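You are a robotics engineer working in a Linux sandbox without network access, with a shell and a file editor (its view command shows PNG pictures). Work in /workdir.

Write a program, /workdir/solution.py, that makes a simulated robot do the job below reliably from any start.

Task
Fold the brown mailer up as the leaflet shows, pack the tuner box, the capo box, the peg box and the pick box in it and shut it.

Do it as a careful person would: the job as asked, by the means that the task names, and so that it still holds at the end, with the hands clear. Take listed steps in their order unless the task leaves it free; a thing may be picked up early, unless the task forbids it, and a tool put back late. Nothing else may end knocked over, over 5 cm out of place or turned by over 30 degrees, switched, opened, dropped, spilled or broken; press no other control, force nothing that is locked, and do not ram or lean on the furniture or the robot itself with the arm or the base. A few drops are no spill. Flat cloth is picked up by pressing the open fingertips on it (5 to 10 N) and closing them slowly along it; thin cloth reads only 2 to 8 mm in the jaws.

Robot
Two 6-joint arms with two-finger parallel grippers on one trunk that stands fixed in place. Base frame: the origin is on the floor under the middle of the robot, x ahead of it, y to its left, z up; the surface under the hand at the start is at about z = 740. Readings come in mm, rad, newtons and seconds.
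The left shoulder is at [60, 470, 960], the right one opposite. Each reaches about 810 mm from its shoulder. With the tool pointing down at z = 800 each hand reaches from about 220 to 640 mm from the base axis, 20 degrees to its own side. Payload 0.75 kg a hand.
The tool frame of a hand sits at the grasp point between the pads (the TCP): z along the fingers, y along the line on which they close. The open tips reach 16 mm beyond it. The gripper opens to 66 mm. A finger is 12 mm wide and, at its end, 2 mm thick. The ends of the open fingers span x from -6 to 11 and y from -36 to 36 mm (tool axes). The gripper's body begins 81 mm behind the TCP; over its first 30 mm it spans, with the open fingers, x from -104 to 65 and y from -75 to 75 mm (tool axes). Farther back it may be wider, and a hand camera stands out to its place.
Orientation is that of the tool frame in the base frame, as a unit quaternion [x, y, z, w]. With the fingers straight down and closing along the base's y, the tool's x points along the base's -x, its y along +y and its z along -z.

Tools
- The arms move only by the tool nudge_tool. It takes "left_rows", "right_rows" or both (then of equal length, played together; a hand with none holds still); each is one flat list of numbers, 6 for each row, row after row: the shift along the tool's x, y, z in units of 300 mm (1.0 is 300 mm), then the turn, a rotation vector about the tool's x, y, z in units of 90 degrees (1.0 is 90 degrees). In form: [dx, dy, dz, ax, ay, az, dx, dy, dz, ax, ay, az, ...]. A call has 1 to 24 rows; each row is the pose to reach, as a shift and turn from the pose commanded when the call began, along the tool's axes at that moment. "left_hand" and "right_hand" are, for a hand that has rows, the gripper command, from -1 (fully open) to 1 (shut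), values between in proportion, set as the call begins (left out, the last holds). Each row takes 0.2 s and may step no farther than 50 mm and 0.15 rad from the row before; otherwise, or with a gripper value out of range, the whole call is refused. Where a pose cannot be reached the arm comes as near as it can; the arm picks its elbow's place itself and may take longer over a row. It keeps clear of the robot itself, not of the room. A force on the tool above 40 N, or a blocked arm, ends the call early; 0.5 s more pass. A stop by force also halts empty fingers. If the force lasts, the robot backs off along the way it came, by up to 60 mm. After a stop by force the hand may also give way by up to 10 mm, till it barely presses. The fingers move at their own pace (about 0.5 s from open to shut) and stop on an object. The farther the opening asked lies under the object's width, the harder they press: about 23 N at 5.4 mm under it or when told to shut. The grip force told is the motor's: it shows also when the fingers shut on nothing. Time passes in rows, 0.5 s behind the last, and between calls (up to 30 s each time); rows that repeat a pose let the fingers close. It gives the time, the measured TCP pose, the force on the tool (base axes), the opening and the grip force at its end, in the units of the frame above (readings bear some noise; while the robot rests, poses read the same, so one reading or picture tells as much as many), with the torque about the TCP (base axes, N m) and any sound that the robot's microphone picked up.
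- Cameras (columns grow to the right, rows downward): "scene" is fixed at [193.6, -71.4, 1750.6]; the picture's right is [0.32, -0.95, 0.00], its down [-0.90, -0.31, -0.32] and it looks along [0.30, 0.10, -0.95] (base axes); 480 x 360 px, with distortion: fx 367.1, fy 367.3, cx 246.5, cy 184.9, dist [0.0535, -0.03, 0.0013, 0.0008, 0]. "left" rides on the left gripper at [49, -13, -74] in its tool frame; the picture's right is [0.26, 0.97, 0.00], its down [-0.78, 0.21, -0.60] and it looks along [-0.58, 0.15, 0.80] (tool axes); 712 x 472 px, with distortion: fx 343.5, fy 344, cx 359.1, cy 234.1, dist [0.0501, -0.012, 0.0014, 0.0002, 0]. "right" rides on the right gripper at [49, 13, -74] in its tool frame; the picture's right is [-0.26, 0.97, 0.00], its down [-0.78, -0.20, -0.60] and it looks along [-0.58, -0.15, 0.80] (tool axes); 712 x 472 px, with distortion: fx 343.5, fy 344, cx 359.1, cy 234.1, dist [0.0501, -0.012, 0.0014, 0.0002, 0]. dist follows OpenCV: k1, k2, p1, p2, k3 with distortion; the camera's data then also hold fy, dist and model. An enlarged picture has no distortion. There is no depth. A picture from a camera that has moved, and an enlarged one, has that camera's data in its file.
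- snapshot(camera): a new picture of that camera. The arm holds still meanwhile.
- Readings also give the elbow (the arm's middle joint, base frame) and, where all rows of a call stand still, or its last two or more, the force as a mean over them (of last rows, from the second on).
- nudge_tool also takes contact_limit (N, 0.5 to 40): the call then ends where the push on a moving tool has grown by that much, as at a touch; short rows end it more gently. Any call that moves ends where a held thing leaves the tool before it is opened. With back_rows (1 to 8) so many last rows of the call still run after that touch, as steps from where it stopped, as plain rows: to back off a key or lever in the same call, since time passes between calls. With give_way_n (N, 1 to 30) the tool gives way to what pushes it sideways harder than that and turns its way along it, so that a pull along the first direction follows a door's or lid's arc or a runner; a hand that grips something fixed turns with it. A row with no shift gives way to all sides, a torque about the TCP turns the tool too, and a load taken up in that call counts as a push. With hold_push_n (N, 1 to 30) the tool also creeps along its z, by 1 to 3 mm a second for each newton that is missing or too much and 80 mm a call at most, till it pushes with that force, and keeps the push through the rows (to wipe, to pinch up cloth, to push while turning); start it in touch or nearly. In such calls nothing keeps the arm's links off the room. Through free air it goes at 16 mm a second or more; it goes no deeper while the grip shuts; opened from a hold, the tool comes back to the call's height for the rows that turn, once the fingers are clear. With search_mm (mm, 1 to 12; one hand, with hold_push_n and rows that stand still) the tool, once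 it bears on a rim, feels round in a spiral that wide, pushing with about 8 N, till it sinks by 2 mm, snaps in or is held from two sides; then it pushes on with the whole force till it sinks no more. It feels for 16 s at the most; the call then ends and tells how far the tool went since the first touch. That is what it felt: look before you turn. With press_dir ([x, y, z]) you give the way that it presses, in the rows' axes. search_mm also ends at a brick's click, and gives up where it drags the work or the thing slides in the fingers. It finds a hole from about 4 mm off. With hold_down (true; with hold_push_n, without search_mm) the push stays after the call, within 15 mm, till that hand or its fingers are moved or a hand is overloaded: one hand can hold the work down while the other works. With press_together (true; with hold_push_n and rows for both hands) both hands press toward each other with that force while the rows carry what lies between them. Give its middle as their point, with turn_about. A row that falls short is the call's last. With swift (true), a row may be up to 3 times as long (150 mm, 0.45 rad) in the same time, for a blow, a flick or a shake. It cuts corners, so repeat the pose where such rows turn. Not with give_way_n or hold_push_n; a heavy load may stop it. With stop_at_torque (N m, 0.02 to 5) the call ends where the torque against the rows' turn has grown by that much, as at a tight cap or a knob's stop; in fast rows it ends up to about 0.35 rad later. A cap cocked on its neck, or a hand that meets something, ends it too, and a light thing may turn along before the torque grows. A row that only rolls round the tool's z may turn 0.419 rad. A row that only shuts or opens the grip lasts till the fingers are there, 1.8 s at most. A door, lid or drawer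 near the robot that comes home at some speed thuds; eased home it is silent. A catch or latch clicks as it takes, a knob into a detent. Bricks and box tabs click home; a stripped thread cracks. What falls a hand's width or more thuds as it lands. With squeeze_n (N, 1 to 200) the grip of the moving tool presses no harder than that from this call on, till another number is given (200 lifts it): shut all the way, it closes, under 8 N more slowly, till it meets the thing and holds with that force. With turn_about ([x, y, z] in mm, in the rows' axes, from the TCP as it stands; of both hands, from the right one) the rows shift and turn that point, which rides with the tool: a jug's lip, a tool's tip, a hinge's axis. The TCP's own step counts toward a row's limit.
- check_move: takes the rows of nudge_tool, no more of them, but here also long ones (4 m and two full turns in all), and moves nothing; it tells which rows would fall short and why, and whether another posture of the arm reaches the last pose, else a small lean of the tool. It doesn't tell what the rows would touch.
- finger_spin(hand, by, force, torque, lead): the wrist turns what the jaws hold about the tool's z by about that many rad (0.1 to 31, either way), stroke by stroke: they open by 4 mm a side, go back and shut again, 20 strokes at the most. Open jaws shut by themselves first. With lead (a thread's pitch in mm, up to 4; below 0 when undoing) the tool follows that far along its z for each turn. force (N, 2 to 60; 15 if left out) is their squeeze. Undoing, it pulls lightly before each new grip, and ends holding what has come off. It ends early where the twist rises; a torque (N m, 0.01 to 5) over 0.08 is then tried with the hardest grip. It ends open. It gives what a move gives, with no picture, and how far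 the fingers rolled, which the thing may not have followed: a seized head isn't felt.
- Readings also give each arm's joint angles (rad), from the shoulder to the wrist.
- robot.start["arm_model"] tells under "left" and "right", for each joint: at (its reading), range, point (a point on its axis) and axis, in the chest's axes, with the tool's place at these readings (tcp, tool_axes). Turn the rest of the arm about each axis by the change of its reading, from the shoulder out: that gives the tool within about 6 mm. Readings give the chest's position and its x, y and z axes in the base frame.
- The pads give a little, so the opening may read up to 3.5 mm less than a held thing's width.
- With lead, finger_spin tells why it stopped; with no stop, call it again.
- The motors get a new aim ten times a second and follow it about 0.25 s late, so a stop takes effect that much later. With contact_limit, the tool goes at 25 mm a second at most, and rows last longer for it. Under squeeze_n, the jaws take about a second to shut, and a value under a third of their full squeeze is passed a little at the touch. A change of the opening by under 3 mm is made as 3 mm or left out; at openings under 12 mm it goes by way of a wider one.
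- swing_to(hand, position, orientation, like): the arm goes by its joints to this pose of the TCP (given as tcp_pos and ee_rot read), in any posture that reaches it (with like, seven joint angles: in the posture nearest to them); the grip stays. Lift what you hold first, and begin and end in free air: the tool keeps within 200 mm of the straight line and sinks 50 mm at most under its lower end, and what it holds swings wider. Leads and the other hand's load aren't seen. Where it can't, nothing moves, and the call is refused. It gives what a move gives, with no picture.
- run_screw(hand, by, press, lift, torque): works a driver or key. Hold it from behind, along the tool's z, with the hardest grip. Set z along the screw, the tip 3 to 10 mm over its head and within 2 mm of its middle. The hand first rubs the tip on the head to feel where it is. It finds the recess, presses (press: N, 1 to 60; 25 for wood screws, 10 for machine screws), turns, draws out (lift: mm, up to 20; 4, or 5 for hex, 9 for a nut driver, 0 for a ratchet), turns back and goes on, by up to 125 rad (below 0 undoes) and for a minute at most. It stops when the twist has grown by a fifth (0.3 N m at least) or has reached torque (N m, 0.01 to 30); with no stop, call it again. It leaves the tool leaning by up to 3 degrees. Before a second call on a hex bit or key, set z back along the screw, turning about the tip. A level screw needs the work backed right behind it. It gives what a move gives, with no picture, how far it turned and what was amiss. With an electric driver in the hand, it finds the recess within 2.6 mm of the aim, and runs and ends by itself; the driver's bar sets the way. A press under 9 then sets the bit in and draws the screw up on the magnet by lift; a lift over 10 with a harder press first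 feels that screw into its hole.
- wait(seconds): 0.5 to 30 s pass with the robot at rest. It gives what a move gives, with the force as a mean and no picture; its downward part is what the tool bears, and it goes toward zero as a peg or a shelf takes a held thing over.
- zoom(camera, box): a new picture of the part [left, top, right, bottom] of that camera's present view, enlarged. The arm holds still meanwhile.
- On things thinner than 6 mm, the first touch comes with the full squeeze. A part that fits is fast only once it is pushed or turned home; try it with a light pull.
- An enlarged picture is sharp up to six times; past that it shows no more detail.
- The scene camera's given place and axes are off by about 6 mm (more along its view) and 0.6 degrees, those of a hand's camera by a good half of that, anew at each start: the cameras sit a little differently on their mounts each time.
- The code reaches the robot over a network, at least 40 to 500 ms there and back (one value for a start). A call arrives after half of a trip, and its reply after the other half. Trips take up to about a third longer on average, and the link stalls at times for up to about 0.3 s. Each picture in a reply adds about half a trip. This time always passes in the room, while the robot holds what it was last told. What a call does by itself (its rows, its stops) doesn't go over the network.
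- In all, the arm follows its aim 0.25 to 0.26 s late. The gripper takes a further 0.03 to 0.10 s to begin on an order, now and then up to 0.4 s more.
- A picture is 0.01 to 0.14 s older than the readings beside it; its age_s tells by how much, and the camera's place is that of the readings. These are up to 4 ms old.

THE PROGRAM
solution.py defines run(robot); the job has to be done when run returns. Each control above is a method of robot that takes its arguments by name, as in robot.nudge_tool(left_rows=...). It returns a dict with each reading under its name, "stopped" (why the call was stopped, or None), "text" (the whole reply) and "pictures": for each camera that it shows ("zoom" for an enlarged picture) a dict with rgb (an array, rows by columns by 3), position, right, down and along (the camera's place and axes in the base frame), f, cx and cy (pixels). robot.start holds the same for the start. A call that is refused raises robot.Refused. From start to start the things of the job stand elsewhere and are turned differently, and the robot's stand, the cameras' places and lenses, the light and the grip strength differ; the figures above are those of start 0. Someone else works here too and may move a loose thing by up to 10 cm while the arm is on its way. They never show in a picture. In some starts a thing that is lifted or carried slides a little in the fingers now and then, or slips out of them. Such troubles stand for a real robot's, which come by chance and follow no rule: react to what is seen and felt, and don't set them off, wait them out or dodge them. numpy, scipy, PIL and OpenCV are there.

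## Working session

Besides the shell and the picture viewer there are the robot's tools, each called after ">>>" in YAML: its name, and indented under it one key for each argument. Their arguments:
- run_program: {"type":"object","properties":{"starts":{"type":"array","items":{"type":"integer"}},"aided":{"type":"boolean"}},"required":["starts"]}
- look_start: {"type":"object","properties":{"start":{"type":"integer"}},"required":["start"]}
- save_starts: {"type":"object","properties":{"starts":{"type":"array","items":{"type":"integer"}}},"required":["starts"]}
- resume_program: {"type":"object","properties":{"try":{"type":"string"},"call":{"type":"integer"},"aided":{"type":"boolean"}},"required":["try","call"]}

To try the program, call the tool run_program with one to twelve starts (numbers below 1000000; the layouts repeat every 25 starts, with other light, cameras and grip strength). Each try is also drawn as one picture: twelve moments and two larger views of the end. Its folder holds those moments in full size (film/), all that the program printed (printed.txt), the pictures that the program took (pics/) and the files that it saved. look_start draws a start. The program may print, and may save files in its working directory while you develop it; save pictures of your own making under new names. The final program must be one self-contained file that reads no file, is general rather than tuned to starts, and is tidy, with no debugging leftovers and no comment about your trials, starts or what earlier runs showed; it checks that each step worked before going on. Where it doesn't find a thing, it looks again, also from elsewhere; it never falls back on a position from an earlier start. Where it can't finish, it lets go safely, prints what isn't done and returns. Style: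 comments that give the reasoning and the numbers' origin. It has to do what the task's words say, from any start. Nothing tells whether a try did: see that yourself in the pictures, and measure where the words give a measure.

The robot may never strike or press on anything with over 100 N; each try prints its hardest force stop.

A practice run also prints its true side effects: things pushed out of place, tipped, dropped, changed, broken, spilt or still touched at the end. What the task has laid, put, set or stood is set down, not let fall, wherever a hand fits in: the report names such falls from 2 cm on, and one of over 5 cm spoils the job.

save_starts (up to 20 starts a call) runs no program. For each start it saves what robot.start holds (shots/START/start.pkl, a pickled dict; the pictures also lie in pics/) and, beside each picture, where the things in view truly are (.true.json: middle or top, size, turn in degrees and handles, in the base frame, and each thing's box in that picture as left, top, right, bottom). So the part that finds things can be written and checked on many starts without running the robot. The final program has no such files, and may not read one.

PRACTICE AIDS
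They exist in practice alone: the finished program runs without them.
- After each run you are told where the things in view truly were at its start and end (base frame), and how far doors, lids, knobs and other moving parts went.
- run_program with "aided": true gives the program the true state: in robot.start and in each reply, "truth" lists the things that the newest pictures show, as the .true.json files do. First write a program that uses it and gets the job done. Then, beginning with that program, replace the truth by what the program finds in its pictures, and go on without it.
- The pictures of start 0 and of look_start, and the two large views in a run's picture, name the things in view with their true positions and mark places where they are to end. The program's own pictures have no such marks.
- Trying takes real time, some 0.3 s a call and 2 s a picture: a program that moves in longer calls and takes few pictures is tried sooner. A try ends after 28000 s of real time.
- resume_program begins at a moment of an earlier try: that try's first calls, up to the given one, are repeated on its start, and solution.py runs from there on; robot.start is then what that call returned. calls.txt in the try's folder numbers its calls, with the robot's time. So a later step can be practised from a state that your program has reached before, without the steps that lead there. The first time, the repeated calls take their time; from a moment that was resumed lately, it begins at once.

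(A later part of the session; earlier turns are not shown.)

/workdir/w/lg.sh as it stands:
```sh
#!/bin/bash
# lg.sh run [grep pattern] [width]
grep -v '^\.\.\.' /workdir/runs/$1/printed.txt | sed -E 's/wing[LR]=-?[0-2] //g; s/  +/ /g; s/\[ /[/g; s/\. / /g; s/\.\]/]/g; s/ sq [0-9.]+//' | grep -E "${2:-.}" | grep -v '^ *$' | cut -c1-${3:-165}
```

>>> run_program:
  starts: [34,40,41,42,44,45]
  aided: true

```text
start 34: the program ran to its end; ended at 1555 s after 573 calls; force stops 0; side effects: none; picture: runs/099_start34/film.png
truly, at the start (base frame, mm): brown mailer middle [333.0, 53.0, 741.0], turned -71.0 degrees; tuner box middle [425.0, 302.0, 750.0], turned -100.0 degrees; brown mailer inside top [337.0, 54.0, 743.0], turned -71.0 degrees; capo box middle [651.0, 290.0, 749.0], turned -103.0 degrees; peg box middle [523.0, -220.0, 750.0], turned -90.0 degrees; pick box middle [569.0, -300.0, 749.0], turned -111.0 degrees; brown mailer left back ear middle [373.0, 188.0, 741.0], turned to 0.0 degrees (shut 90.0, open 0.0); brown mailer left outer wall middle [293.0, 168.0, 741.0], turned to -0.0 degrees (shut 90.0, open 0.0); brown mailer back wall middle [412.0, 81.0, 741.0], turned to -0.0 degrees (shut 90.0, open 0.0); brown mailer left lid wing middle [457.0, 205.0, 741.0], turned to 0.0 degrees (shut 90.0, open 0.0); brown mailer left wall top middle [282.0, 198.0, 741.0], turned to 0.0 degrees (shut 90.0, open 0.0); brown mailer left inner wall middle [272.0, 228.0, 741.0], turned to 0.0 degrees (shut 90.0, open 0.0); brown mailer right front ear middle [293.0, -82.0, 741.0], turned to -0.0 degrees (shut 90.0, open 0.0); brown mailer right inner wall middle [394.0, -122.0, 741.0], turned to 0.0 degrees (shut 90.0, open 0.0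); brown mailer right wall top middle [384.0, -92.0, 741.0], turned to 0.0 degrees (shut 90.0, open 0.0); brown mailer lid middle [490.0, 108.0, 741.0], turned to -0.0 degrees (shut 90.0, open 0.0)
truly, at the end (base frame, mm): brown mailer middle [451.0, -10.0, 741.0], turned -95.0 degrees; brown mailer right wall top middle [443.0, -100.0, 798.0], turned to 93.4 degrees (shut 90.0, open 0.0); brown mailer right front ear middle [412.0, -97.0, 769.0], turned to 89.5 degrees (shut 90.0, open 0.0); brown mailer right outer wall middle [443.0, -104.0, 770.0], turned to 89.5 degrees (shut 90.0, open 0.0); brown mailer right inner wall middle [443.0, -96.0, 770.0], turned to 85.9 degrees (shut 90.0, open 0.0); brown mailer right lid wing middle [444.0, -93.0, 775.0], turned to 88.9 degrees (shut 90.0, open 0.0); brown mailer left wall top middle [460.0, 79.0, 798.0], turned to 92.2 degrees (shut 90.0, open 0.0); brown mailer left front ear middle [429.0, 82.0, 769.0], turned to 89.5 degrees (shut 90.0, open 0.0); brown mailer left outer wall middle [460.0, 83.0, 770.0], turned to 89.5 degrees (shut 90.0, open 0.0); brown mailer left inner wall middle [460.0, 76.0, 770.0], turned to 87.1 degrees (shut 90.0, open 0.0); brown mailer left lid wing middle [460.0, 72.0, 775.0], turned to 88.8 degrees (shut 90.0, open 0.0)
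truly, parts that move: brown mailer left back ear turns from 90 (shut) to 0 (open) degrees: 0 at the start, -10.9 to 147.1 on the way, 89.5 at the end; brown mailer left outer wall turns from 90 (shut) to 0 (open) degrees: -0 at the start, -0.1 to 90.9 on the way, 89.5 at the end; brown mailer back wall turns from 90 (shut) to 0 (open) degrees: -0 at the start, -0.1 to 146.7 on the way, 91.2 at the end; brown mailer left lid wing turns from 90 (shut) to 0 (open) degrees: 0 at the start, 0 to 89.7 on the way, 88.8 at the end; brown mailer left wall top turns from 90 (shut) to 0 (open) degrees: 0 at the start, -0.9 to 94.1 on the way, 92.2 at the end; brown mailer left inner wall turns from 90 (shut) to 0 (open) degrees: 0 at the start, -0.1 to 109 on the way, 87.1 at the end; brown mailer right front ear turns from 90 (shut) to 0 (open) degrees: -0 at the start, -35.3 to 149.6 on the way, 89.5 at the end; brown mailer right inner wall turns from 90 (shut) to 0 (open) degrees: 0 at the start, -0.1 to 106.8 on the way, 85.9 at the end
119.1] lag [ 0.6 -0.5  6.9] F [ 14. -15.  -0.] w 46.2 sq 0.1 back=91 bER=90 flap=88 front=89 fER=90 inR=86 lid=91 outR=90 topR=93 wingR=89 @451,-10,-5
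573 TRACK/4 x=457.5 yaw=-5.9 y=-17.3 front=89 back=91 frontearR=90 backearR=90 frontearL=90 backearL=90 outerL=90 topL=90 innerL=90 outerR=90 topR=90 innerR=90 flap=89 lid=110 wingL=88 wingR=88 agree 0.55/0 0.73/22065 | TRUE fEL=90 fER=90 inL=87 inR=86 outL=90 outR=90 topL=92 topR=93 wingL=89 wingR=89 @451,-10,-5
== mark shut call 573
## shut 111s fEL=90 fER=90 inL=87 inR=86 outL=90 outR=90 topL=92 topR=93 wingL=89 wingR=89 @451,-10,-5



                                                                                                                                                                                                                                                                                                                                                                                                                                                                                                                                                                                                                                                                                                                                                                                                                                                                                                                                                                                                                                                                                                                                                                                                                                                                                                                                                                                                                                                                                                                                                            
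get_ready@45 make_room@93 make_end_walls@172 [make_ears@200: an ear on the right is not folded in] [make_ears@229: an ear on the right is not folded in] [make_ears@280: an ear on the left is not folded in] make_ears@309 make_left@388 make_right@451 fill@516 make_flap@537 shut@573
back=91 bEL=90 bER=90 flap=88 front=89 fEL=90 fER=90 inL=87 inR=86 lid=91 outL=90 outR=90 topL=92 topR=93 wingL=89 wingR=89

start 40: the program ran to its end; ended at 393 s after 173 calls; force stops 1, the hardest at 40 N; side effects: none; picture: runs/099_start40/film.png
truly, at the start (base frame, mm): brown mailer middle [355.0, 20.0, 741.0], turned -122.0 degrees; tuner box middle [364.0, 298.0, 750.0], turned -91.0 degrees; brown mailer inside top [358.0, 18.0, 743.0], turned -122.0 degrees; capo box middle [560.0, 249.0, 749.0], turned -71.0 degrees; peg box middle [582.0, -216.0, 750.0], turned -81.0 degrees; pick box middle [498.0, -253.0, 749.0], turned -75.0 degrees; brown mailer left front ear middle [346.0, 161.0, 741.0], turned to -0.0 degrees (shut 90.0, open 0.0); brown mailer left wall top middle [437.0, 150.0, 741.0], turned to 0.0 degrees (shut 90.0, open 0.0); brown mailer left outer wall middle [420.0, 123.0, 741.0], turned to -0.0 degrees (shut 90.0, open 0.0); brown mailer left inner wall middle [454.0, 176.0, 741.0], turned to 0.0 degrees (shut 90.0, open 0.0); brown mailer front wall middle [284.0, 65.0, 741.0], turned to 0.0 degrees (shut 90.0, open 0.0); brown mailer left back ear middle [486.0, 72.0, 741.0], turned to 0.0 degrees (shut 90.0, open 0.0); brown mailer right back ear middle [364.0, -121.0, 741.0], turned to 0.0 degrees (shut 90.0, open 0.0); brown mailer right wall top middle [273.0, -110.0, 741.0], turned to 0.0 degrees (shut 90.0, open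 0.0); brown mailer right inner wall middle [256.0, -137.0, 741.0], turned to 0.0 degrees (shut 90.0, open 0.0); brown mailer right outer wall middle [290.0, -83.0, 741.0], turned to -0.0 degrees (shut 90.0, open 0.0)
truly, at the end (base frame, mm): brown mailer middle [350.0, 70.0, 742.0], turned -100.0 degrees; tuner box middle [396.0, 403.0, 750.0], turned -91.0 degrees; brown mailer inside top [354.0, 69.0, 743.0], turned -100.0 degrees; capo box middle [497.0, 403.0, 749.0], turned -91.0 degrees; peg box middle [494.0, -408.0, 750.0], turned -91.0 degrees; pick box middle [394.0, -410.0, 749.0], turned -90.0 degrees; brown mailer left front ear middle [302.0, 194.0, 766.0], turned to 0.0 degrees (shut 90.0, open 0.0); brown mailer left inner wall middle [381.0, 252.0, 742.0], turned to -0.0 degrees (shut 90.0, open 0.0); brown mailer left wall top middle [376.0, 221.0, 742.0], turned to 0.2 degrees (shut 90.0, open 0.0); brown mailer left outer wall middle [371.0, 190.0, 741.0], turned to -0.0 degrees (shut 90.0, open 0.0); brown mailer left back ear middle [451.0, 169.0, 742.0], turned to 0.2 degrees (shut 90.0, open 0.0); brown mailer right inner wall middle [319.0, -113.0, 742.0], turned to -0.1 degrees (shut 90.0, open 0.0); brown mailer front wall middle [282.0, 81.0, 767.0], turned to 62.8 degrees (shut 90.0, open 0.0); brown mailer right wall top middle [324.0, -82.0, 742.0], turned to 0.3 degrees (shut 90.0, open 0.0); brown mailer right front ear middle [264.0, -31.0, 766.0], turned to 0.0 degrees (shut 90.0, open 0.0); brown mailer right outer wall middle [329.0, -50.0, 741.0], turned to -0.0 degrees (shut 90.0, open 0.0)
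truly, parts that move: brown mailer left front ear turns from 90 (shut) to 0 (open) degrees: -0 at the start, -0 to -0 on the way, 0 at the end; brown mailer left wall top turns from 90 (shut) to 0 (open) degrees: 0 at the start, 0 to 0.2 on the way, 0.2 at the end; brown mailer left outer wall turns from 90 (shut) to 0 (open) degrees: -0 at the start, -0.1 to 0.4 on the way, -0 at the end; brown mailer left inner wall turns from 90 (shut) to 0 (open) degrees: 0 at the start, 0 to 0 on the way, -0 at the end; brown mailer front wall turns from 90 (shut) to 0 (open) degrees: 0 at the start, 0 to 114.6 on the way, 62.8 at the end; brown mailer left back ear turns from 90 (shut) to 0 (open) degrees: 0 at the start, 0 to 0.2 on the way, 0.2 at the end; brown mailer right back ear turns from 90 (shut) to 0 (open) degrees: 0 at the start, 0 to 0.3 on the way, 0.3 at the end; brown mailer right wall top turns from 90 (shut) to 0 (open) degrees: 0 at the start, 0 to 0.4 on the way, 0.3 at the end
can: row 6 (row 6: the arm would meet the robot's body; short by 5.0 mm and 0.0 rad)
XX 153 ['make_end_walls:42', 'fold_front:185', 'move:293', 'play:279']
Trouble: the move was stopped: a row fell short
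163 TRACK/4 x=352.5 yaw=-9.5 y=72.3 front=61 agree 0.98/14655 0.97/18817 | TRUE front=63 @350,70,-10
  !! call 165 left hand out of reach, approached as far as the arm can: row 6 (row 6: the arm would meet the robot's body; short by 6.0 mm and 0.0 rad)
XX 167 ['make_end_walls:42', 'fold_front:185', 'move:293', 'play:279']
Trouble: the move was stopped: a row fell short



                                                                                                                                                                                                                                                                                                                                                                                                                                                                                                                                                                                                                                                                                                                                                                                                                                                                                                                                                                                                                                                                                                                                                                                                                                                                                                                                                                                                                                                                                                                                                            
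get_ready@45 make_room@85 [make_end_walls@119: the move was stopped: stopped in row 3 (right hand] [make_end_walls@139: the move was stopped: a row fell short] [make_end_walls@153: the move was stopped: a row fell short] [make_end_walls@167: the move was stopped: a row fell short] GAVE UP make_end_walls
back=-0 bEL=0 bER=0 flap=-0 front=63 fEL=0 fER=0 inL=-0 inR=-0 lid=0 outL=-0 outR=-0 topL=0 topR=0 wingL=0 wingR=0

start 41: the program ran to its end; ended at 1319 s after 484 calls; force stops 0; side effects: none; picture: runs/099_start41/film.png
truly, at the start (base frame, mm): brown mailer middle [322.0, 95.0, 741.0], turned -101.0 degrees; tuner box middle [548.0, 300.0, 750.0], turned -76.0 degrees; brown mailer inside top [326.0, 94.0, 743.0], turned -101.0 degrees; capo box middle [479.0, 255.0, 749.0], turned -61.0 degrees; peg box middle [644.0, -200.0, 750.0], turned -66.0 degrees; pick box middle [425.0, -171.0, 749.0], turned -105.0 degrees; brown mailer left outer wall middle [346.0, 214.0, 741.0], turned to -0.0 degrees (shut 90.0, open 0.0); brown mailer left wall top middle [352.0, 246.0, 741.0], turned to 0.0 degrees (shut 90.0, open 0.0); brown mailer left back ear middle [425.0, 191.0, 741.0], turned to 0.0 degrees (shut 90.0, open 0.0); brown mailer left inner wall middle [358.0, 276.0, 741.0], turned to 0.0 degrees (shut 90.0, open 0.0); brown mailer left front ear middle [263.0, 223.0, 741.0], turned to -0.0 degrees (shut 90.0, open 0.0); brown mailer right inner wall middle [286.0, -87.0, 741.0], turned to 0.0 degrees (shut 90.0, open 0.0); brown mailer right wall top middle [292.0, -56.0, 741.0], turned to 0.0 degrees (shut 90.0, open 0.0); brown mailer right outer wall middle [299.0, -25.0, 741.0], turned to -0.0 degrees (shut 90.0,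 open 0.0); brown mailer back wall middle [405.0, 78.0, 741.0], turned to -0.0 degrees (shut 90.0, open 0.0); brown mailer right front ear middle [219.0, -1.0, 741.0], turned to -0.0 degrees (shut 90.0, open 0.0)
truly, at the end (base frame, mm): brown mailer middle [449.0, -15.0, 741.0], turned -96.0 degrees; brown mailer right wall top middle [439.0, -104.0, 798.0], turned to 93.3 degrees (shut 90.0, open 0.0); brown mailer right front ear middle [408.0, -101.0, 769.0], turned to 89.5 degrees (shut 90.0, open 0.0); brown mailer right outer wall middle [439.0, -108.0, 770.0], turned to 89.5 degrees (shut 90.0, open 0.0); brown mailer right inner wall middle [440.0, -101.0, 770.0], turned to 86.0 degrees (shut 90.0, open 0.0); brown mailer right lid wing middle [440.0, -97.0, 775.0], turned to 88.9 degrees (shut 90.0, open 0.0); brown mailer left wall top middle [458.0, 75.0, 799.0], turned to 90.2 degrees (shut 90.0, open 0.0); brown mailer left front ear middle [427.0, 78.0, 769.0], turned to 89.5 degrees (shut 90.0, open 0.0); brown mailer left outer wall middle [459.0, 78.0, 770.0], turned to 89.5 degrees (shut 90.0, open 0.0); brown mailer left inner wall middle [458.0, 71.0, 770.0], turned to 89.1 degrees (shut 90.0, open 0.0); brown mailer left lid wing middle [458.0, 67.0, 775.0], turned to 88.9 degrees (shut 90.0, open 0.0)
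truly, parts that move: brown mailer left outer wall turns from 90 (shut) to 0 (open) degrees: -0 at the start, -0.1 to 90.6 on the way, 89.5 at the end; brown mailer left wall top turns from 90 (shut) to 0 (open) degrees: 0 at the start, -0.9 to 92.2 on the way, 90.2 at the end; brown mailer left back ear turns from 90 (shut) to 0 (open) degrees: 0 at the start, -10.2 to 146 on the way, 89.5 at the end; brown mailer left inner wall turns from 90 (shut) to 0 (open) degrees: 0 at the start, 0 to 106.6 on the way, 89.1 at the end; brown mailer left front ear turns from 90 (shut) to 0 (open) degrees: -0 at the start, -27.9 to 148.7 on the way, 89.5 at the end; brown mailer right inner wall turns from 90 (shut) to 0 (open) degrees: 0 at the start, -0.1 to 109.2 on the way, 86 at the end; brown mailer right wall top turns from 90 (shut) to 0 (open) degrees: 0 at the start, -0.9 to 98.3 on the way, 93.3 at the end; brown mailer right outer wall turns from 90 (shut) to 0 (open) degrees: -0 at the start, -0.1 to 90.4 on the way, 89.5 at the end
 -3.1  8.7] F [-5.  4.  2.] w 44.8 sq 0.5 back=91 flap=88 front=89 fER=90 inR=86 lid=91 outR=90 topR=93 wingL=89 wingR=89 @449,-14,-6
478 off l tip [-36.2 -58.3 121.7] lag [-0.6 -1.6  4.3] F [ 2. -2. -2.] w 44.8 sq 0.1 back=91 flap=88 front=89 fER=90 inR=86 lid=91 outR=90 topL=90 topR=93 wingR=89 @449,-15,-6
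484 TRACK/4 x=451.3 yaw=-6.1 y=-13.2 front=89 back=91 frontearR=90 backearR=90 frontearL=90 backearL=90 outerL=90 topL=90 innerL=90 outerR=90 topR=90 innerR=90 flap=97 lid=86 wingL=88 wingR=88 agree 0.79/3255 0.70/17665 | TRUE fEL=90 fER=90 inL=89 inR=86 outL=90 outR=90 topL=90 topR=93 wingL=89 wingR=89 @449,-15,-6
== mark shut call 484
## shut 116s fEL=90 fER=90 inL=89 inR=86 outL=90 outR=90 topL=90 topR=93 wingL=89 wingR=89 @449,-15,-6



                                                                                                                                                                                                                                                                                                                                                                                                                                                                                                                                                                                                                                                                                                                                                                                                                                                                                                                                                                                                                                                                                                                                                                                                                                                                                                                                                                                                                                                                                                                                                            
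get_ready@46 make_room@86 make_end_walls@159 make_ears@209 make_left@282 make_right@351 fill@426 make_flap@447 shut@484
back=91 bEL=90 bER=90 flap=88 front=89 fEL=90 fER=90 inL=89 inR=86 lid=91 outL=90 outR=90 topL=90 topR=93 wingL=89 wingR=89

start 42: the program ran to its end; ended at 1435 s after 533 calls; force stops 0; side effects: none; picture: runs/099_start42/film.png
truly, at the start (base frame, mm): brown mailer middle [342.0, 0.0, 741.0], turned -77.0 degrees; tuner box middle [411.0, 323.0, 750.0], turned -53.0 degrees; brown mailer inside top [346.0, 1.0, 743.0], turned -77.0 degrees; capo box middle [539.0, 193.0, 749.0], turned -61.0 degrees; peg box middle [636.0, -310.0, 750.0], turned -118.0 degrees; pick box middle [568.0, -296.0, 749.0], turned -87.0 degrees; brown mailer left wall top middle [306.0, 150.0, 741.0], turned to 0.0 degrees (shut 90.0, open 0.0); brown mailer left inner wall middle [299.0, 180.0, 741.0], turned to 0.0 degrees (shut 90.0, open 0.0); brown mailer left outer wall middle [313.0, 119.0, 741.0], turned to -0.0 degrees (shut 90.0, open 0.0); brown mailer left back ear middle [395.0, 131.0, 741.0], turned to 0.0 degrees (shut 90.0, open 0.0); brown mailer left front ear middle [235.0, 92.0, 741.0], turned to -0.0 degrees (shut 90.0, open 0.0); brown mailer left lid wing middle [480.0, 139.0, 741.0], turned to 0.0 degrees (shut 90.0, open 0.0); brown mailer back wall middle [424.0, 20.0, 741.0], turned to -0.0 degrees (shut 90.0, open 0.0); brown mailer front wall middle [260.0, -19.0, 741.0], turned to 0.0 degrees (shut 90.0, open 0.0); brown mailer lid middle [504.0, 39.0, 741.0], turned to -0.0 degrees (shut 90.0, open 0.0); brown mailer right outer wall middle [370.0, -119.0, 741.0], turned to -0.0 degrees (shut 90.0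, open 0.0)
truly, at the end (base frame, mm): brown mailer middle [457.0, -17.0, 741.0], turned -95.0 degrees; brown mailer right wall top middle [449.0, -107.0, 798.0], turned to 93.3 degrees (shut 90.0, open 0.0); brown mailer right front ear middle [417.0, -104.0, 769.0], turned to 89.5 degrees (shut 90.0, open 0.0); brown mailer right outer wall middle [448.0, -111.0, 770.0], turned to 89.5 degrees (shut 90.0, open 0.0); brown mailer right inner wall middle [449.0, -104.0, 770.0], turned to 86.0 degrees (shut 90.0, open 0.0); brown mailer right lid wing middle [450.0, -100.0, 775.0], turned to 88.9 degrees (shut 90.0, open 0.0); brown mailer left wall top middle [465.0, 72.0, 798.0], turned to 92.4 degrees (shut 90.0, open 0.0); brown mailer left outer wall middle [465.0, 76.0, 770.0], turned to 89.5 degrees (shut 90.0, open 0.0); brown mailer left inner wall middle [464.0, 69.0, 770.0], turned to 86.9 degrees (shut 90.0, open 0.0); brown mailer left lid wing middle [464.0, 65.0, 775.0], turned to 88.8 degrees (shut 90.0, open 0.0)
truly, parts that move: brown mailer left wall top turns from 90 (shut) to 0 (open) degrees: 0 at the start, -1 to 96.3 on the way, 92.4 at the end; brown mailer left inner wall turns from 90 (shut) to 0 (open) degrees: 0 at the start, -0.1 to 105.7 on the way, 86.9 at the end; brown mailer left outer wall turns from 90 (shut) to 0 (open) degrees: -0 at the start, -0.1 to 90.5 on the way, 89.5 at the end; brown mailer left back ear turns from 90 (shut) to 0 (open) degrees: 0 at the start, -9.3 to 147.3 on the way, 89.5 at the end; brown mailer left front ear turns from 90 (shut) to 0 (open) degrees: -0 at the start, -38.1 to 152.9 on the way, 89.5 at the end; brown mailer left lid wing turns from 90 (shut) to 0 (open) degrees: 0 at the start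, -0.2 to 88.9 on the way, 88.8 at the end; brown mailer back wall turns from 90 (shut) to 0 (open) degrees: -0 at the start, -0 to 145.7 on the way, 91.1 at the end; brown mailer front wall turns from 90 (shut) to 0 (open) degrees: 0 at the start, 0 to 149.2 on the way, 89.2 at the end
 wingL=89 wingR=89 @456,-17,-5
527 off l tip [-37.4 -57.8 119.5] lag [ 0.6 -2.1  6.5] F [ 4. -5. -3.] w 46.0 sq 0.0 back=91 flap=88 front=89 fER=90 inR=86 lid=91 outR=90 topL=92 topR=93 wingR=89 @457,-17,-5
533 TRACK/4 x=458.5 yaw=-4.8 y=-16.1 front=89 back=91 frontearR=90 backearR=90 frontearL=90 backearL=90 outerL=90 topL=90 innerL=90 outerR=90 topR=90 innerR=90 flap=97 lid=86 wingL=88 wingR=88 agree 0.76/1 0.64/20988 | TRUE fEL=90 fER=90 inL=87 inR=86 outL=90 outR=90 topL=92 topR=93 wingL=89 wingR=89 @457,-17,-5
== mark shut call 533
## shut 108s fEL=90 fER=90 inL=87 inR=86 outL=90 outR=90 topL=92 topR=93 wingL=89 wingR=89 @457,-17,-5



                                                                                                                                                                                                                                                                                                                                                                                                                                                                                                                                                                                                                                                                                                                                                                                                                                                                                                                                                                                                                                                                                                                                                                                                                                                                                                                                                                                                                                                                                                                       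                                     
get_ready@45 make_room@85 make_end_walls@167 [make_ears@217: an ear on the left is not folded in] [make_ears@246: an ear on the left is not folded in] make_ears@275 make_left@348 make_right@411 fill@476 make_flap@497 shut@533
back=91 bEL=90 bER=90 flap=88 front=89 fEL=90 fER=90 inL=87 inR=86 lid=91 outL=90 outR=90 topL=92 topR=93 wingL=89 wingR=89

start 44: the program ran to its end; ended at 1239 s after 470 calls; force stops 0; side effects: none; picture: runs/099_start44/film.png
truly, at the start (base frame, mm): brown mailer middle [316.0, 9.0, 741.0], turned -107.0 degrees; tuner box middle [514.0, 287.0, 750.0], turned -89.0 degrees; brown mailer inside top [320.0, 8.0, 743.0], turned -107.0 degrees; capo box middle [692.0, 242.0, 749.0], turned -107.0 degrees; peg box middle [521.0, -232.0, 750.0], turned -109.0 degrees; pick box middle [442.0, -276.0, 749.0], turned -98.0 degrees; brown mailer right back ear middle [362.0, -125.0, 741.0], turned to 0.0 degrees (shut 90.0, open 0.0); brown mailer right outer wall middle [281.0, -108.0, 741.0], turned to -0.0 degrees (shut 90.0, open 0.0); brown mailer right wall top middle [271.0, -139.0, 741.0], turned to 0.0 degrees (shut 90.0, open 0.0); brown mailer right inner wall middle [262.0, -169.0, 741.0], turned to 0.0 degrees (shut 90.0, open 0.0); brown mailer right lid wing middle [446.0, -138.0, 741.0], turned to 0.0 degrees (shut 90.0, open 0.0); brown mailer right front ear middle [204.0, -77.0, 741.0], turned to -0.0 degrees (shut 90.0, open 0.0); brown mailer back wall middle [397.0, -16.0, 741.0], turned to -0.0 degrees (shut 90.0, open 0.0); brown mailer lid middle [475.0, -39.0, 741.0], turned to -0.0 degrees (shut 90.0, open 0.0); brown mailer front wall middle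 [236.0, 33.0, 741.0], turned to 0.0 degrees (shut 90.0, open 0.0); brown mailer left front ear middle [270.0, 142.0, 741.0], turned to -0.0 degrees (shut 90.0, open 0.0)
truly, at the end (base frame, mm): brown mailer middle [456.0, -22.0, 741.0], turned -95.0 degrees; brown mailer right wall top middle [448.0, -111.0, 798.0], turned to 93.3 degrees (shut 90.0, open 0.0); brown mailer right front ear middle [417.0, -109.0, 769.0], turned to 89.5 degrees (shut 90.0, open 0.0); brown mailer right outer wall middle [448.0, -115.0, 770.0], turned to 89.5 degrees (shut 90.0, open 0.0); brown mailer right inner wall middle [449.0, -108.0, 770.0], turned to 85.9 degrees (shut 90.0, open 0.0); brown mailer right lid wing middle [449.0, -104.0, 775.0], turned to 88.9 degrees (shut 90.0, open 0.0); brown mailer left wall top middle [464.0, 68.0, 798.0], turned to 93.1 degrees (shut 90.0, open 0.0); brown mailer left outer wall middle [464.0, 72.0, 770.0], turned to 89.5 degrees (shut 90.0, open 0.0); brown mailer left inner wall middle [464.0, 64.0, 770.0], turned to 86.1 degrees (shut 90.0, open 0.0); brown mailer left lid wing middle [464.0, 60.0, 775.0], turned to 88.9 degrees (shut 90.0, open 0.0)
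truly, parts that move: brown mailer right back ear turns from 90 (shut) to 0 (open) degrees: 0 at the start, -24.6 to 146.4 on the way, 89.5 at the end; brown mailer right outer wall turns from 90 (shut) to 0 (open) degrees: -0 at the start, -0.1 to 90.4 on the way, 89.5 at the end; brown mailer right wall top turns from 90 (shut) to 0 (open) degrees: 0 at the start, -1 to 98.3 on the way, 93.3 at the end; brown mailer right inner wall turns from 90 (shut) to 0 (open) degrees: 0 at the start, 0 to 104 on the way, 85.9 at the end; brown mailer right lid wing turns from 90 (shut) to 0 (open) degrees: 0 at the start, -4.1 to 91.6 on the way, 88.9 at the end; brown mailer right front ear turns from 90 (shut) to 0 (open) degrees: -0 at the start, -32.7 to 149.2 on the way, 89.5 at the end; brown mailer back wall turns from 90 (shut) to 0 (open) degrees: -0 at the start, -0.1 to 146.6 on the way, 91.3 at the end; brown mailer lid turns from 90 (shut) to 0 (open) degrees: -0 at the start, -7 to 91.2 on the way, 91.2 at the end
7  8.1] F [-6.  5.  5.] w 46.1 sq 0.1 back=91 flap=88 front=89 inR=86 lid=91 outR=90 topL=93 topR=93 wingL=89 wingR=89 @456,-21,-5
464 off l tip [-36.5 -58.8 119.5] lag [-0.3 -1.2  6.5] F [ 4. -5. -2.] w 46.1 sq 0.0 back=91 flap=88 front=89 inR=86 lid=91 outR=90 topL=93 topR=93 wingL=89 wingR=89 @456,-22,-5
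470 TRACK/4 x=457.4 yaw=-4.1 y=-13.7 front=89 back=91 frontearR=90 backearR=90 frontearL=90 backearL=90 outerL=90 topL=90 innerL=90 outerR=90 topR=90 innerR=90 flap=89 lid=103 wingL=88 wingR=88 agree 0.80/4830 0.67/19712 | TRUE fEL=90 fER=90 inL=86 inR=86 outL=90 outR=90 topL=93 topR=93 wingL=89 wingR=89 @456,-22,-5
== mark shut call 470
## shut 113s fEL=90 fER=90 inL=86 inR=86 outL=90 outR=90 topL=93 topR=93 wingL=89 wingR=89 @456,-22,-5



                                                                                                                                                                                                                                                                                                                                                                                                                                                                                                                                                                                                                                                                                                                                                                                                                                                                                                                                                                                                                                                                                                                                                                                                                                                                                                                                                                                                                                                                                                                                                            
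get_ready@45 make_room@85 make_end_walls@158 make_ears@208 make_left@284 make_right@347 fill@412 make_flap@433 shut@470
back=91 bEL=90 bER=90 flap=88 front=89 fEL=90 fER=90 inL=86 inR=86 lid=91 outL=90 outR=90 topL=93 topR=93 wingL=89 wingR=89

start 45: the program ran to its end; ended at 1422 s after 473 calls; force stops 0; side effects: none; picture: runs/099_start45/film.png
truly, at the start (base frame, mm): brown mailer middle [335.0, 66.0, 741.0], turned -116.0 degrees; tuner box middle [407.0, 323.0, 750.0], turned -110.0 degrees; brown mailer inside top [339.0, 65.0, 743.0], turned -116.0 degrees; capo box middle [648.0, 216.0, 749.0], turned -114.0 degrees; peg box middle [597.0, -263.0, 750.0], turned -108.0 degrees; pick box middle [460.0, -197.0, 749.0], turned -100.0 degrees; brown mailer left inner wall middle [415.0, 233.0, 741.0], turned to 0.0 degrees (shut 90.0, open 0.0); brown mailer left wall top middle [402.0, 205.0, 741.0], turned to 0.0 degrees (shut 90.0, open 0.0); brown mailer left outer wall middle [388.0, 176.0, 741.0], turned to -0.0 degrees (shut 90.0, open 0.0); brown mailer left front ear middle [310.0, 205.0, 741.0], turned to -0.0 degrees (shut 90.0, open 0.0); brown mailer left back ear middle [459.0, 134.0, 741.0], turned to 0.0 degrees (shut 90.0, open 0.0); brown mailer right wall top middle [268.0, -72.0, 741.0], turned to 0.0 degrees (shut 90.0, open 0.0); brown mailer right inner wall middle [255.0, -100.0, 741.0], turned to 0.0 degrees (shut 90.0, open 0.0); brown mailer right outer wall middle [282.0, -43.0, 741.0], turned to -0.0 degrees (shut 90.0, open 0.0); brown mailer right back ear middle [360.0, -72.0, 741.0], turned to 0.0 degrees (shut 90.0, open 0.0); brown mailer right front ear middle [211.0, -1.0, 741.0],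 turned to -0.0 degrees (shut 90.0, open 0.0)
truly, at the end (base frame, mm): brown mailer middle [460.0, -24.0, 741.0], turned -97.0 degrees; brown mailer right wall top middle [450.0, -114.0, 798.0], turned to 93.5 degrees (shut 90.0, open 0.0); brown mailer right outer wall middle [449.0, -117.0, 770.0], turned to 89.5 degrees (shut 90.0, open 0.0); brown mailer right inner wall middle [450.0, -110.0, 770.0], turned to 85.8 degrees (shut 90.0, open 0.0); brown mailer right lid wing middle [451.0, -106.0, 775.0], turned to 88.9 degrees (shut 90.0, open 0.0); brown mailer left wall top middle [471.0, 65.0, 799.0], turned to 89.7 degrees (shut 90.0, open 0.0); brown mailer left front ear middle [439.0, 69.0, 769.0], turned to 89.5 degrees (shut 90.0, open 0.0); brown mailer left outer wall middle [471.0, 69.0, 770.0], turned to 89.5 degrees (shut 90.0, open 0.0); brown mailer left inner wall middle [470.0, 62.0, 771.0], turned to 89.6 degrees (shut 90.0, open 0.0); brown mailer left lid wing middle [470.0, 58.0, 775.0], turned to 88.9 degrees (shut 90.0, open 0.0)
truly, parts that move: brown mailer left inner wall turns from 90 (shut) to 0 (open) degrees: 0 at the start, -0.1 to 107.3 on the way, 89.6 at the end; brown mailer left wall top turns from 90 (shut) to 0 (open) degrees: 0 at the start, -0.9 to 92.4 on the way, 89.7 at the end; brown mailer left outer wall turns from 90 (shut) to 0 (open) degrees: -0 at the start, -0.2 to 90.5 on the way, 89.5 at the end; brown mailer left front ear turns from 90 (shut) to 0 (open) degrees: -0 at the start, -27.9 to 146.9 on the way, 89.5 at the end; brown mailer left back ear turns from 90 (shut) to 0 (open) degrees: 0 at the start, -10.2 to 147.2 on the way, 89.5 at the end; brown mailer right wall top turns from 90 (shut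) to 0 (open) degrees: 0 at the start, -1.3 to 98.3 on the way, 93.5 at the end; brown mailer right inner wall turns from 90 (shut) to 0 (open) degrees: 0 at the start, -0.1 to 107.7 on the way, 85.8 at the end; brown mailer right outer wall turns from 90 (shut) to 0 (open) degrees: -0 at the start, -0.4 to 90.4 on the way, 89.5 at the end
4.8] lag [ 3.7 -4.1  8.5] F [-5.  5.  6.] w 44.7 sq 0.1 back=91 flap=88 front=89 inR=86 lid=92 outR=90 topL=90 topR=94 wingL=89 wingR=89 @460,-24,-7
467 off l tip [-36.3 -59.6 122.1] lag [-0.6 -0.4  3.9] F [ 5. -5. -0.] w 44.8 sq 0.1 back=91 flap=88 front=89 inR=86 lid=92 outR=90 topL=90 topR=94 wingL=89 wingR=89 @460,-24,-7
473 TRACK/4 x=452.4 yaw=-6.1 y=-17.0 front=89 back=91 frontearR=90 backearR=90 frontearL=90 backearL=90 outerL=90 topL=90 innerL=90 outerR=90 topR=90 innerR=90 flap=97 lid=86 wingL=88 wingR=88 agree 0.65/0 0.75/18069 | TRUE fEL=90 inL=90 inR=86 outL=90 outR=90 topL=90 topR=94 wingL=89 wingR=89 @460,-24,-7
== mark shut call 473
## shut 125s fEL=90 inL=90 inR=86 outL=90 outR=90 topL=90 topR=94 wingL=89 wingR=89 @460,-24,-7



                                                                                                                                                                                                                                                                                                                                                                                                                                                                                                                                                                                                                                                                                                                                                                                                                                                                                                                                                                                                                                                                                                                                                                                                                                                                                                                                                       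                                                                                                                                                                                                     
get_ready@45 make_room@85 make_end_walls@164 make_ears@214 make_left@287 make_right@350 fill@415 make_flap@436 shut@473
back=91 bEL=90 bER=90 flap=88 front=89 fEL=90 fER=90 inL=90 inR=86 lid=92 outL=90 outR=90 topL=90 topR=94 wingL=89 wingR=89
```

```bash
cd /workdir/w; ./lg.sh 099_start40 . 200 | sed -n '/mark make_room/,$p' | head -42; for s in 34 42; do ./lg.sh 099_start$s 'TRACK/4| ear [lr] ' 200 | sed -n '2,22p' | grep -v 'at ear'; echo; done
```

```text
== mark make_room call 85
## make_room 89s @355,20,-32
 93 TRACK/1 x=349.5 yaw=-10.6 y=73.4 agree 0.98/11874 | TRUE @347,71,-11
 95 down l tip [-86.1 61 2.1] lag [1.9 -1 0.1] F [-1 2 8] w 66.0 @347,71,-11
 96 at edge l tip [-75.3 62.7 2.1] lag [-1.9 -2.7 0.2] F [-2 2 0] w 60.1 @353,70,-12
 97 pressed l tip [-74.9 62.8 1.1] lag [-0.1 -2.8 0.6] F [-5 4 16] w 60.5 @353,70,-12
 99 pinched l tip [-74.7 62.8 1.1] lag [-0.3 -2.8 0.6] F [-5 3 16] w 59.8 @353,69,-12
101 up l tip [-59.8 61.7 25.6] lag [-2.1 -1.7 2.4] F [-12 2 26] w 57.0 front=56 @355,68,-12
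104 level l tip [-75.9 63 1 ] lag [-1.3 -3 0.5] F [2 -0 13] w 64.8 front=26 @357,68,-12
106 pinched l tip [-72.7 64 1.2] lag [-4.5 -4 0.3] F [5 -2 14] w 48.4 front=24 @354,69,-11
108 up l tip [-50.8 66.5 11.2] lag [-7.8 -6.5 12.2] F [1 -4 7] w 20.5 front=115 @356,73,-12
111 level l tip [-55.9 65.4 2.1] lag [-3.1 -5.4 0.2] F [-0 2 18] w 28.8 front=63 @358,72,-11
113 pinched l tip [-52.1 65.5 2.4] lag [-6.9 -5.5 -0.1] F [3 2 15] w 2.5 front=86 @351,73,-11
114 shut l tip [-52.6 63.1 2.6] lag [0.5 -3.1 0.3] F [-2 4 9] w 2.2 front=87 @351,71,-10
116 pinned r tip [21.2 -51.6 3.6] lag [0.8 1.6 0.4] F [-0 3 13] w 0.0 front=87 @351,71,-10
 !! call 117 STOP stopped in row 3 (right hand): the force on the tool passed its limit at 40 N (the readings are from after the stop); the commanded pose is now the measured one
XX 119 ['make_end_walls:42', 'fold_front:187', 'overfold_front:201', 'move:293', 'play:279']
Trouble: the move was stopped: stopped in row 3 (right hand): the force on the tool passed its limit at 40 N (the readings are from after the stop); the commanded pose is now the measured one
129 TRACK/4 x=358.7 yaw=-12.4 y=72.2 front=61 agree 0.99/14352 0.97/17915 | TRUE front=63 @356,70,-13
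135 TRACK/1 x=352.3 yaw=-9.6 y=72.4 front=61 agree 0.98/11646 | TRUE front=63 @350,70,-10
 !! call 137 left hand out of reach, approached as far as the arm can: row 6 (row 6: the arm would meet the robot's body; short by 5.0 mm and 0.0 rad)
XX 139 ['make_end_walls:42', 'fold_front:185', 'move:293', 'play:279']
Trouble: the move was stopped: a row fell short
149 TRACK/4 x=352.5 yaw=-9.5 y=72.1 front=61 agree 0.98/14666 0.95/18401 | TRUE front=63 @350,70,-10
 !! call 151 left hand out of reach, approached as far as the arm can: row 6 (row 6: the arm would meet the robot's body; short by 5.0 mm and 0.0 rad)
XX 153 ['make_end_walls:42', 'fold_front:185', 'move:293', 'play:279']
Trouble: the move was stopped: a row fell short
163 TRACK/4 x=352.5 yaw=-9.5 y=72.3 front=61 agree 0.98/14655 0.97/18817 | TRUE front=63 @350,70,-10
 !! call 165 left hand out of reach, approached as far as the arm can: row 6 (row 6: the arm would meet the robot's body; short by 6.0 mm and 0.0 rad)
XX 167 ['make_end_walls:42', 'fold_front:185', 'move:293', 'play:279']
Trouble: the move was stopped: a row fell short
get_ready@45 make_room@85 [make_end_walls@119: the move was stopped: stopped in row 3 (right hand] [make_end_walls@139: the move was stopped: a row fell short] [make_end_walls@153: the move was stoppe
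back=-0 bEL=0 bER=0 flap=-0 front=63 fEL=0 fER=0 inL=-0 inR=-0 lid=0 outL=-0 outR=-0 topL=0 topR=0 wingR=0
184 ear r tip [-35.2 -60.7 15.3] lag [2.8 -1.1 1.3] F [1 -1 -1] w 0.0 back=82 bEL=-11 bER=-11 front=82 fEL=-16 fER=149 @395,6,0
189 ear r tip [35.8 -61 20 ] lag [-2.6 -0.8 -1.4] F [0 -1 -2] w 0.0 back=76 bEL=-11 bER=147 front=82 fEL=-16 fER=111 @395,6,0
200 TRACK/4 x=401.2 yaw=-0.7 y=0.7 front=80 back=75 frontearR=30 backearR=84 agree 0.73/217 0.55/15324 | TRUE fEL=-16 fER=80 @395,6,0
213 ear r tip [-35.9 -60.4 17 ] lag [2.2 -1.5 1.6] F [1 -0 -1] w 0.0 back=76 bEL=-11 bER=86 front=75 fEL=-16 fER=148 @395,6,0
218 ear r tip [38.3 -61.1 22 ] lag [-2.8 -0.7 -0.7] F [-1 0 0] w 0.0 back=76 bEL=-11 bER=149 front=79 fEL=-16 fER=103 @395,6,0
229 TRACK/4 x=401.7 yaw=-0.7 y=0.1 front=80 back=75 frontearR=30 backearR=84 agree 0.68/291 0.58/15118 | TRUE fEL=-16 fER=76 @396,5,0
242 ear r tip [-37.1 -59.9 17.9] lag [3.4 -2 0.6] F [-2 -1 -0] w 0.0 back=76 bEL=-11 bER=89 front=75 fEL=-16 fER=150 @396,5,0
247 ear r tip [37.4 -62.1 22.7] lag [-1.9 0.2 -1.4] F [-4 -4 1] w 0.0 back=75 bEL=-11 bER=147 front=77 fEL=-16 fER=102 @396,5,0
258 TRACK/4 x=401.9 yaw=-0.7 y=0.0 front=80 back=75 frontearR=84 backearR=84 agree 0.67/501 0.60/15372 | TRUE fEL=-16 fER=73 @396,5,0
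264 ear l tip [-36 61.4 17.8] lag [2.3 0.4 0.8] F [1 0 0] w 0.0 back=75 bEL=-11 bER=89 front=82 fEL=148 fER=73 @396,5,0
269 ear l tip [37.2 61.7 22.4] lag [-1.7 0.1 -1.1] F [-1 -0 -2] w 0.0 back=74 bEL=146 bER=89 front=85 fEL=99 fER=73 @396,5,0
280 TRACK/4 x=403.1 yaw=-0.8 y=1.1 front=80 back=74 frontearR=84 backearR=84 frontearL=30 backearL=84 agree 0.84/89 0.63/16896 | TRUE fEL=76 fER=73 @397,6,0

179 ear r tip [-34.9 -60.5 15.8] lag [2.6 -1.4 0.8] F [-1 -1 1] w 0.0 back=82 bEL=-9 bER=-9 front=82 fEL=-17 fER=147 @393,4,0
184 ear r tip [35.4 -63.9 20.3] lag [-2.2 2 -1.5] F [-1 -3 0] w 0.0 back=75 bEL=-9 bER=145 front=83 fEL=-17 fER=108 @393,4,0
195 TRACK/4 x=395.7 yaw=-0.2 y=4.2 front=80 back=75 frontearR=84 backearR=84 agree 0.69/387 0.60/13611 | TRUE fEL=-17 fER=78 @394,3,0
201 ear l tip [-35.9 61.1 17.2] lag [2.2 0.7 1.4] F [1 0 -1] w 0.0 back=75 bEL=-9 bER=86 front=82 fEL=148 fER=78 @394,3,0
206 ear l tip [37.5 62.7 21.6] lag [-1.8 -0.8 -0.2] F [0 0 -0] w 0.0 back=74 bEL=146 bER=86 front=86 fEL=99 fER=78 @394,4,0
217 TRACK/4 x=396.4 yaw=-0.1 y=4.9 front=80 back=74 frontearR=84 backearR=84 frontearL=30 backearL=84 agree 0.75/183 0.61/16014 | TRUE fEL=77 fER=78 @395,5,0
230 ear l tip [-35.9 62.3 17.1] lag [2.2 -0.4 1.5] F [-0 1 -1] w 0.0 back=74 bEL=86 bER=86 front=83 fEL=148 fER=78 @394,4,0
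235 ear l tip [37.1 60.9 23 ] lag [-1.2 0.9 -1.3] F [-2 1 2] w 0.0 back=74 bEL=147 bER=86 front=83 fEL=98 fER=78 @394,4,0
246 TRACK/4 x=396.0 yaw=-0.1 y=4.7 front=80 back=74 frontearR=84 backearR=84 frontearL=30 backearL=84 agree 0.75/253 0.67/16131 | TRUE fEL=71 fER=78 @394,4,0
259 ear l tip [-38.1 59.1 16.7] lag [4.4 2.7 1.9] F [2 -1 -1] w 0.0 back=74 bEL=88 bER=86 front=79 fEL=153 fER=78 @394,4,0
264 ear l tip [38.4 62.7 21.9] lag [-2.5 -0.8 -0.2] F [-1 0 -1] w 0.0 back=74 bEL=147 bER=86 front=83 fEL=101 fER=78 @395,5,0
275 TRACK/4 x=396.8 yaw=-0.1 y=5.3 front=80 back=74 frontearR=84 backearR=84 frontearL=84 backearL=84 agree 0.76/192 0.67/16399 | TRUE fEL=80 fER=78 @395,5,0
519 TRACK/4 x=458.4 yaw=-3.5 y=-17.7 front=89 back=91 frontearR=90 backearR=90 frontearL=90 backearL=90 outerL=90 topL=90 innerL=90 outerR=90 topR=90 innerR=90 flap=45 lid=50 wingL=88 wingR=88 agree 0
```

```bash
cd /workdir/w; sed -n '114,120p' /workdir/runs/099_start40/calls.txt | cut -c1-300; sed -n '95,229p' src/d_see.py
```

```text
114 246.3 s nudge_tool
115 250.3 s nudge_tool
116 253.1 s nudge_tool
117 254.1 s nudge_tool
118 254.8 s swing_to
119 255.6 s swing_to
120 257.1 s nudge_tool

class Border:
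    """The marks at which a camera sees a brown face end, for one state of the mailer."""

    def __init__(self, mailer, camera):
        poses = panel_poses(mailer)
        R, t = poses[0][MARK_PANEL], poses[1][MARK_PANEL]
        eye, normal = camera['position'], R[:, :, 2]
        flat = MARK_AT + np.outer(np.sign(((eye - t) * normal).sum(1)), UP) * CARD / 2
        at, out = np.einsum('nij,nj->ni', R, flat) + t, np.einsum('nij,nj->ni', R, MARK_OUT)
        distance = np.linalg.norm(at - eye, axis=1)
        ray, pixel = (at - eye) / distance[:, None], distance / camera['f']
        across = np.cross(np.cross(normal, out), ray)
        across /= np.linalg.norm(across, axis=1)[:, None]
        across *= np.sign((across * out).sum(1))[:, None]
        step = across * pixel[:, None]
        seen = (first_hit(poses, eye, at - 0.5 * step)[1] == MARK_PANEL) & (first_hit(poses, eye, at - 3 * step)[1] >= 0)
        # Just outside there has to be no other face, or else the panel's own dark cut edge.
        band = -CARD * np.sign(flat[:, 2]) * (normal * across).sum(1) / pixel
        beyond = np.minimum(first_hit(poses, eye, at + step)[0], first_hit(poses, eye, at + 3 * step)[0])
        keep = seen & (np.isinf(beyond) | (band > 1.8) & ((beyond - 1) * distance > 6))
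        self.panel, self.flat, self.at = MARK_PANEL[keep], flat[keep], at[keep]
        self.pixels = project(camera, self.at)
        self.normals = project(camera, self.at + step[keep]) - self.pixels
        along = project(camera, self.at + np.cross(normal, out)[keep]) - self.pixels
        along /= np.linalg.norm(along, axis=1)[:, None]
        self.normals -= along * (self.normals * along).sum(1)[:, None]
        self.normals /= np.linalg.norm(self.normals, axis=1)[:, None]

    def points(self, mailer):
        R, t = panel_poses(mailer)
        return np.einsum('nij,nj->ni', R[self.panel], self.flat) + t[self.panel]

    def match(self, sight, reach):
        """Search `reach` pixels either way for the steepest drop in brown that about halves it.

        Returns the pixels found, which marks were found, and which were in view."""
        steps = np.arange(-reach - 2, reach + 2.01, 0.5)
        brown = sample(sight.brown, self.pixels[:, None] + steps[None, :, None] * self.normals[:, None], np.nan)
        inner, outer = brown[:, :-8], np.minimum(brown[:, 8:], brown[:, 6:-2])
        drop = np.nan_to_num(brown[:, 2:-6] - brown[:, 6:-2])
        score = drop * ((outer < 0.55 * inner) & (inner > 0.05)) * (1 - 0.3 * (steps[4:-4] / reach) ** 2)
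        rows, best = np.arange(len(score)), score.argmax(1)
        k = np.clip(best, 1, score.shape[1] - 2)
        a, b, c = drop[rows, k - 1], drop[rows, k], drop[rows, k + 1]
        offset = steps[4 + k] + 0.5 * np.clip((a - c) / (2 * (a - 2 * b + c) - 1e-9), -1, 1)
        found = (k == best) & (score[rows, k] > 0.025)
        return self.pixels + offset[:, None] * self.normals, found, np.isfinite(brown[:, len(steps) // 2])


def robust_step(misses, x, spread, scale):
    """One Gauss-Newton step on pixel misses, with a prior of the given spread round 0."""
    e = misses(x)
    J = np.column_stack([(misses(x + d) - e) / d.sum() for d in np.diag(spread * 0.01)])
    weights = 1 / (1 + (e / scale) ** 2)
    H = J.T @ (J * weights[:, None]) + np.diag(spread ** -2.0)
    return x - np.linalg.solve(H, J.T @ (weights * e) + x / spread ** 2), H


def locate_camera(sight, mailer):
    """Where a camera stood, from its view of the flat blank: (camera, information matrix) or None."""
    told = sight.camera
    # An arm's pose is off by up to 6 degrees: first try picture shifts and rolls that large.
    mask = cv2.GaussianBlur(np.nan_to_num(np.clip(sight.brown / 0.2, 0, 1) * 2 - 1), (0, 0), 3)
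    shifts = np.mgrid[-60:61:6, -60:61:6].reshape(2, -1).T
    best, x = -np.inf, np.zeros(6)
    for roll in np.radians(np.arange(-8, 9, 2)):
        border = Border(mailer, shifted(told, np.r_[0, 0, 0, roll * told['along']]))
        at = border.pixels + shifts[:, None]
        score = (sample(mask, at - 5 * border.normals) - sample(mask, at + 5 * border.normals)).sum(1)
        if score.max() > best:
            best, (du, dv) = score.max(), 0.85 * shifts[score.argmax()] / told['f']
            x[3:] = roll * told['along'] + dv * told['right'] - du * told['down']
    for reach in (20, 12, 8, 5, 4, 3):
        border = Border(mailer, shifted(told, x))
        pixels, found, in_view = border.match(sight, reach)
        if found.sum() < 60:
            return None

        def misses(by):
            return ((project(shifted(told, by), border.at) - pixels) * border.normals).sum(1)[found]

        for _ in range(3):
            x, H = robust_step(misses, x, np.array([15, 15, 15, 0.1, 0.1, 0.1]), max(0.7, reach / 6))
    if (np.abs(misses(x)) < 1).sum() < 0.7 * in_view.sum():
        return None
    return shifted(told, x), H


def refine(sights, mailer, spread, reaches=(8, 5, 3, 3)):
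    """Fit the named parts of the state; `spread` tells how far each may be off."""
    names, x = list(spread), np.zeros(len(spread))

    def state(by):
        return mailer.but(**{name: mailer[name] + d for name, d in zip(names, by)})

    for reach in reaches:
        borders = [Border(state(x), sight.camera) for sight in sights]
        matches = [border.match(sight, reach) for border, sight in zip(borders, sights)]

        def misses(by):
            return np.concatenate([((project(s.camera, b.points(state(by))) - m[0]) * b.normals).sum(1)[m[1]]
                                   for s, b, m in zip(sights, borders, matches)])

        for _ in range(2):
            x, _ = robust_step(misses, x, np.array(list(spread.values()), float), max(0.7, reach / 5))
    return state(x)


def agreement(sights, mailer, names=PANELS):
    """How many border marks of these panels are in view, and the share of them that is seen in place."""
    numbers = [list(PANELS).index(name) for name in names]
    hits = total = 0
    for sight in sights:
        border = Border(mailer, sight.camera)
        pixels, found, in_view = border.match(sight, 3)
        mine = np.isin(border.panel, numbers) & in_view
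        hits += (mine & found & (np.linalg.norm(pixels - border.pixels, axis=1) < 1.5)).sum()
        total += mine.sum()
    return total, hits / max(total, 1)


def mismatch(sight, mailer):
    """The area (square mm) of bare table seen inside the mailer's outline, and of brown seen outside it.

    A band of 3.5 mm each side of the outline is left out, for the cut edges and the fit's error."""
    camera, shape = sight.camera, np.zeros(sight.brown.shape, np.uint8)
    for corners in mailer.outlines():
        cv2.fillPoly(shape, [np.round(project(camera, corners)).astype(np.int32)], 1)
    mm = np.linalg.norm(mailer.point(40 * UP) - camera['position']) / camera['f']
    brush = np.ones((1 + 2 * round(3.5 / mm),) * 2, np.uint8)
    bare = (sight.brown < 0.03) & (sight.colour.min(2) > 0.35)
    return mm ** 2 * (bare & (cv2.erode(shape, brush) > 0) | (sight.brown > 0.1) & (cv2.dilate(shape, brush) == 0)).sum()
```

```bash
cd /workdir/w; cat pv.py; python pv.py 099_start34/200 099_start42/217 098_start41/234
```

```text
from col import *
ims=[]
for f in sys.argv[1:]:
    f=sorted(glob.glob('/workdir/runs/'+f.replace('/','*/pic_')+'*.pkl'))[-1]
    cams,before,m,T,known,o,k=pickle.load(open(f,'rb')); print(f,st(m))
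    for c in cams: ims.append(cv2.resize(drawn(Sight(c),m,1),(540,360),interpolation=cv2.INTER_AREA))
sheet(ims,2 if len(ims)<=4 else 3)
/workdir/runs/099_start34/pic_200.pkl x=401.2 yaw=-0.7 y=0.7 front=80 back=75 frontearR=30 backearR=84
/workdir/runs/099_start42/pic_217.pkl x=396.4 yaw=-0.1 y=4.9 front=80 back=74 frontearR=84 backearR=84 frontearL=30 backearL=84
/workdir/runs/098_start41/pic_234.pkl x=403.5 yaw=-2.9 y=0.9 front=80 back=78 frontearR=84 backearR=84 frontearL=84 backearL=5
```

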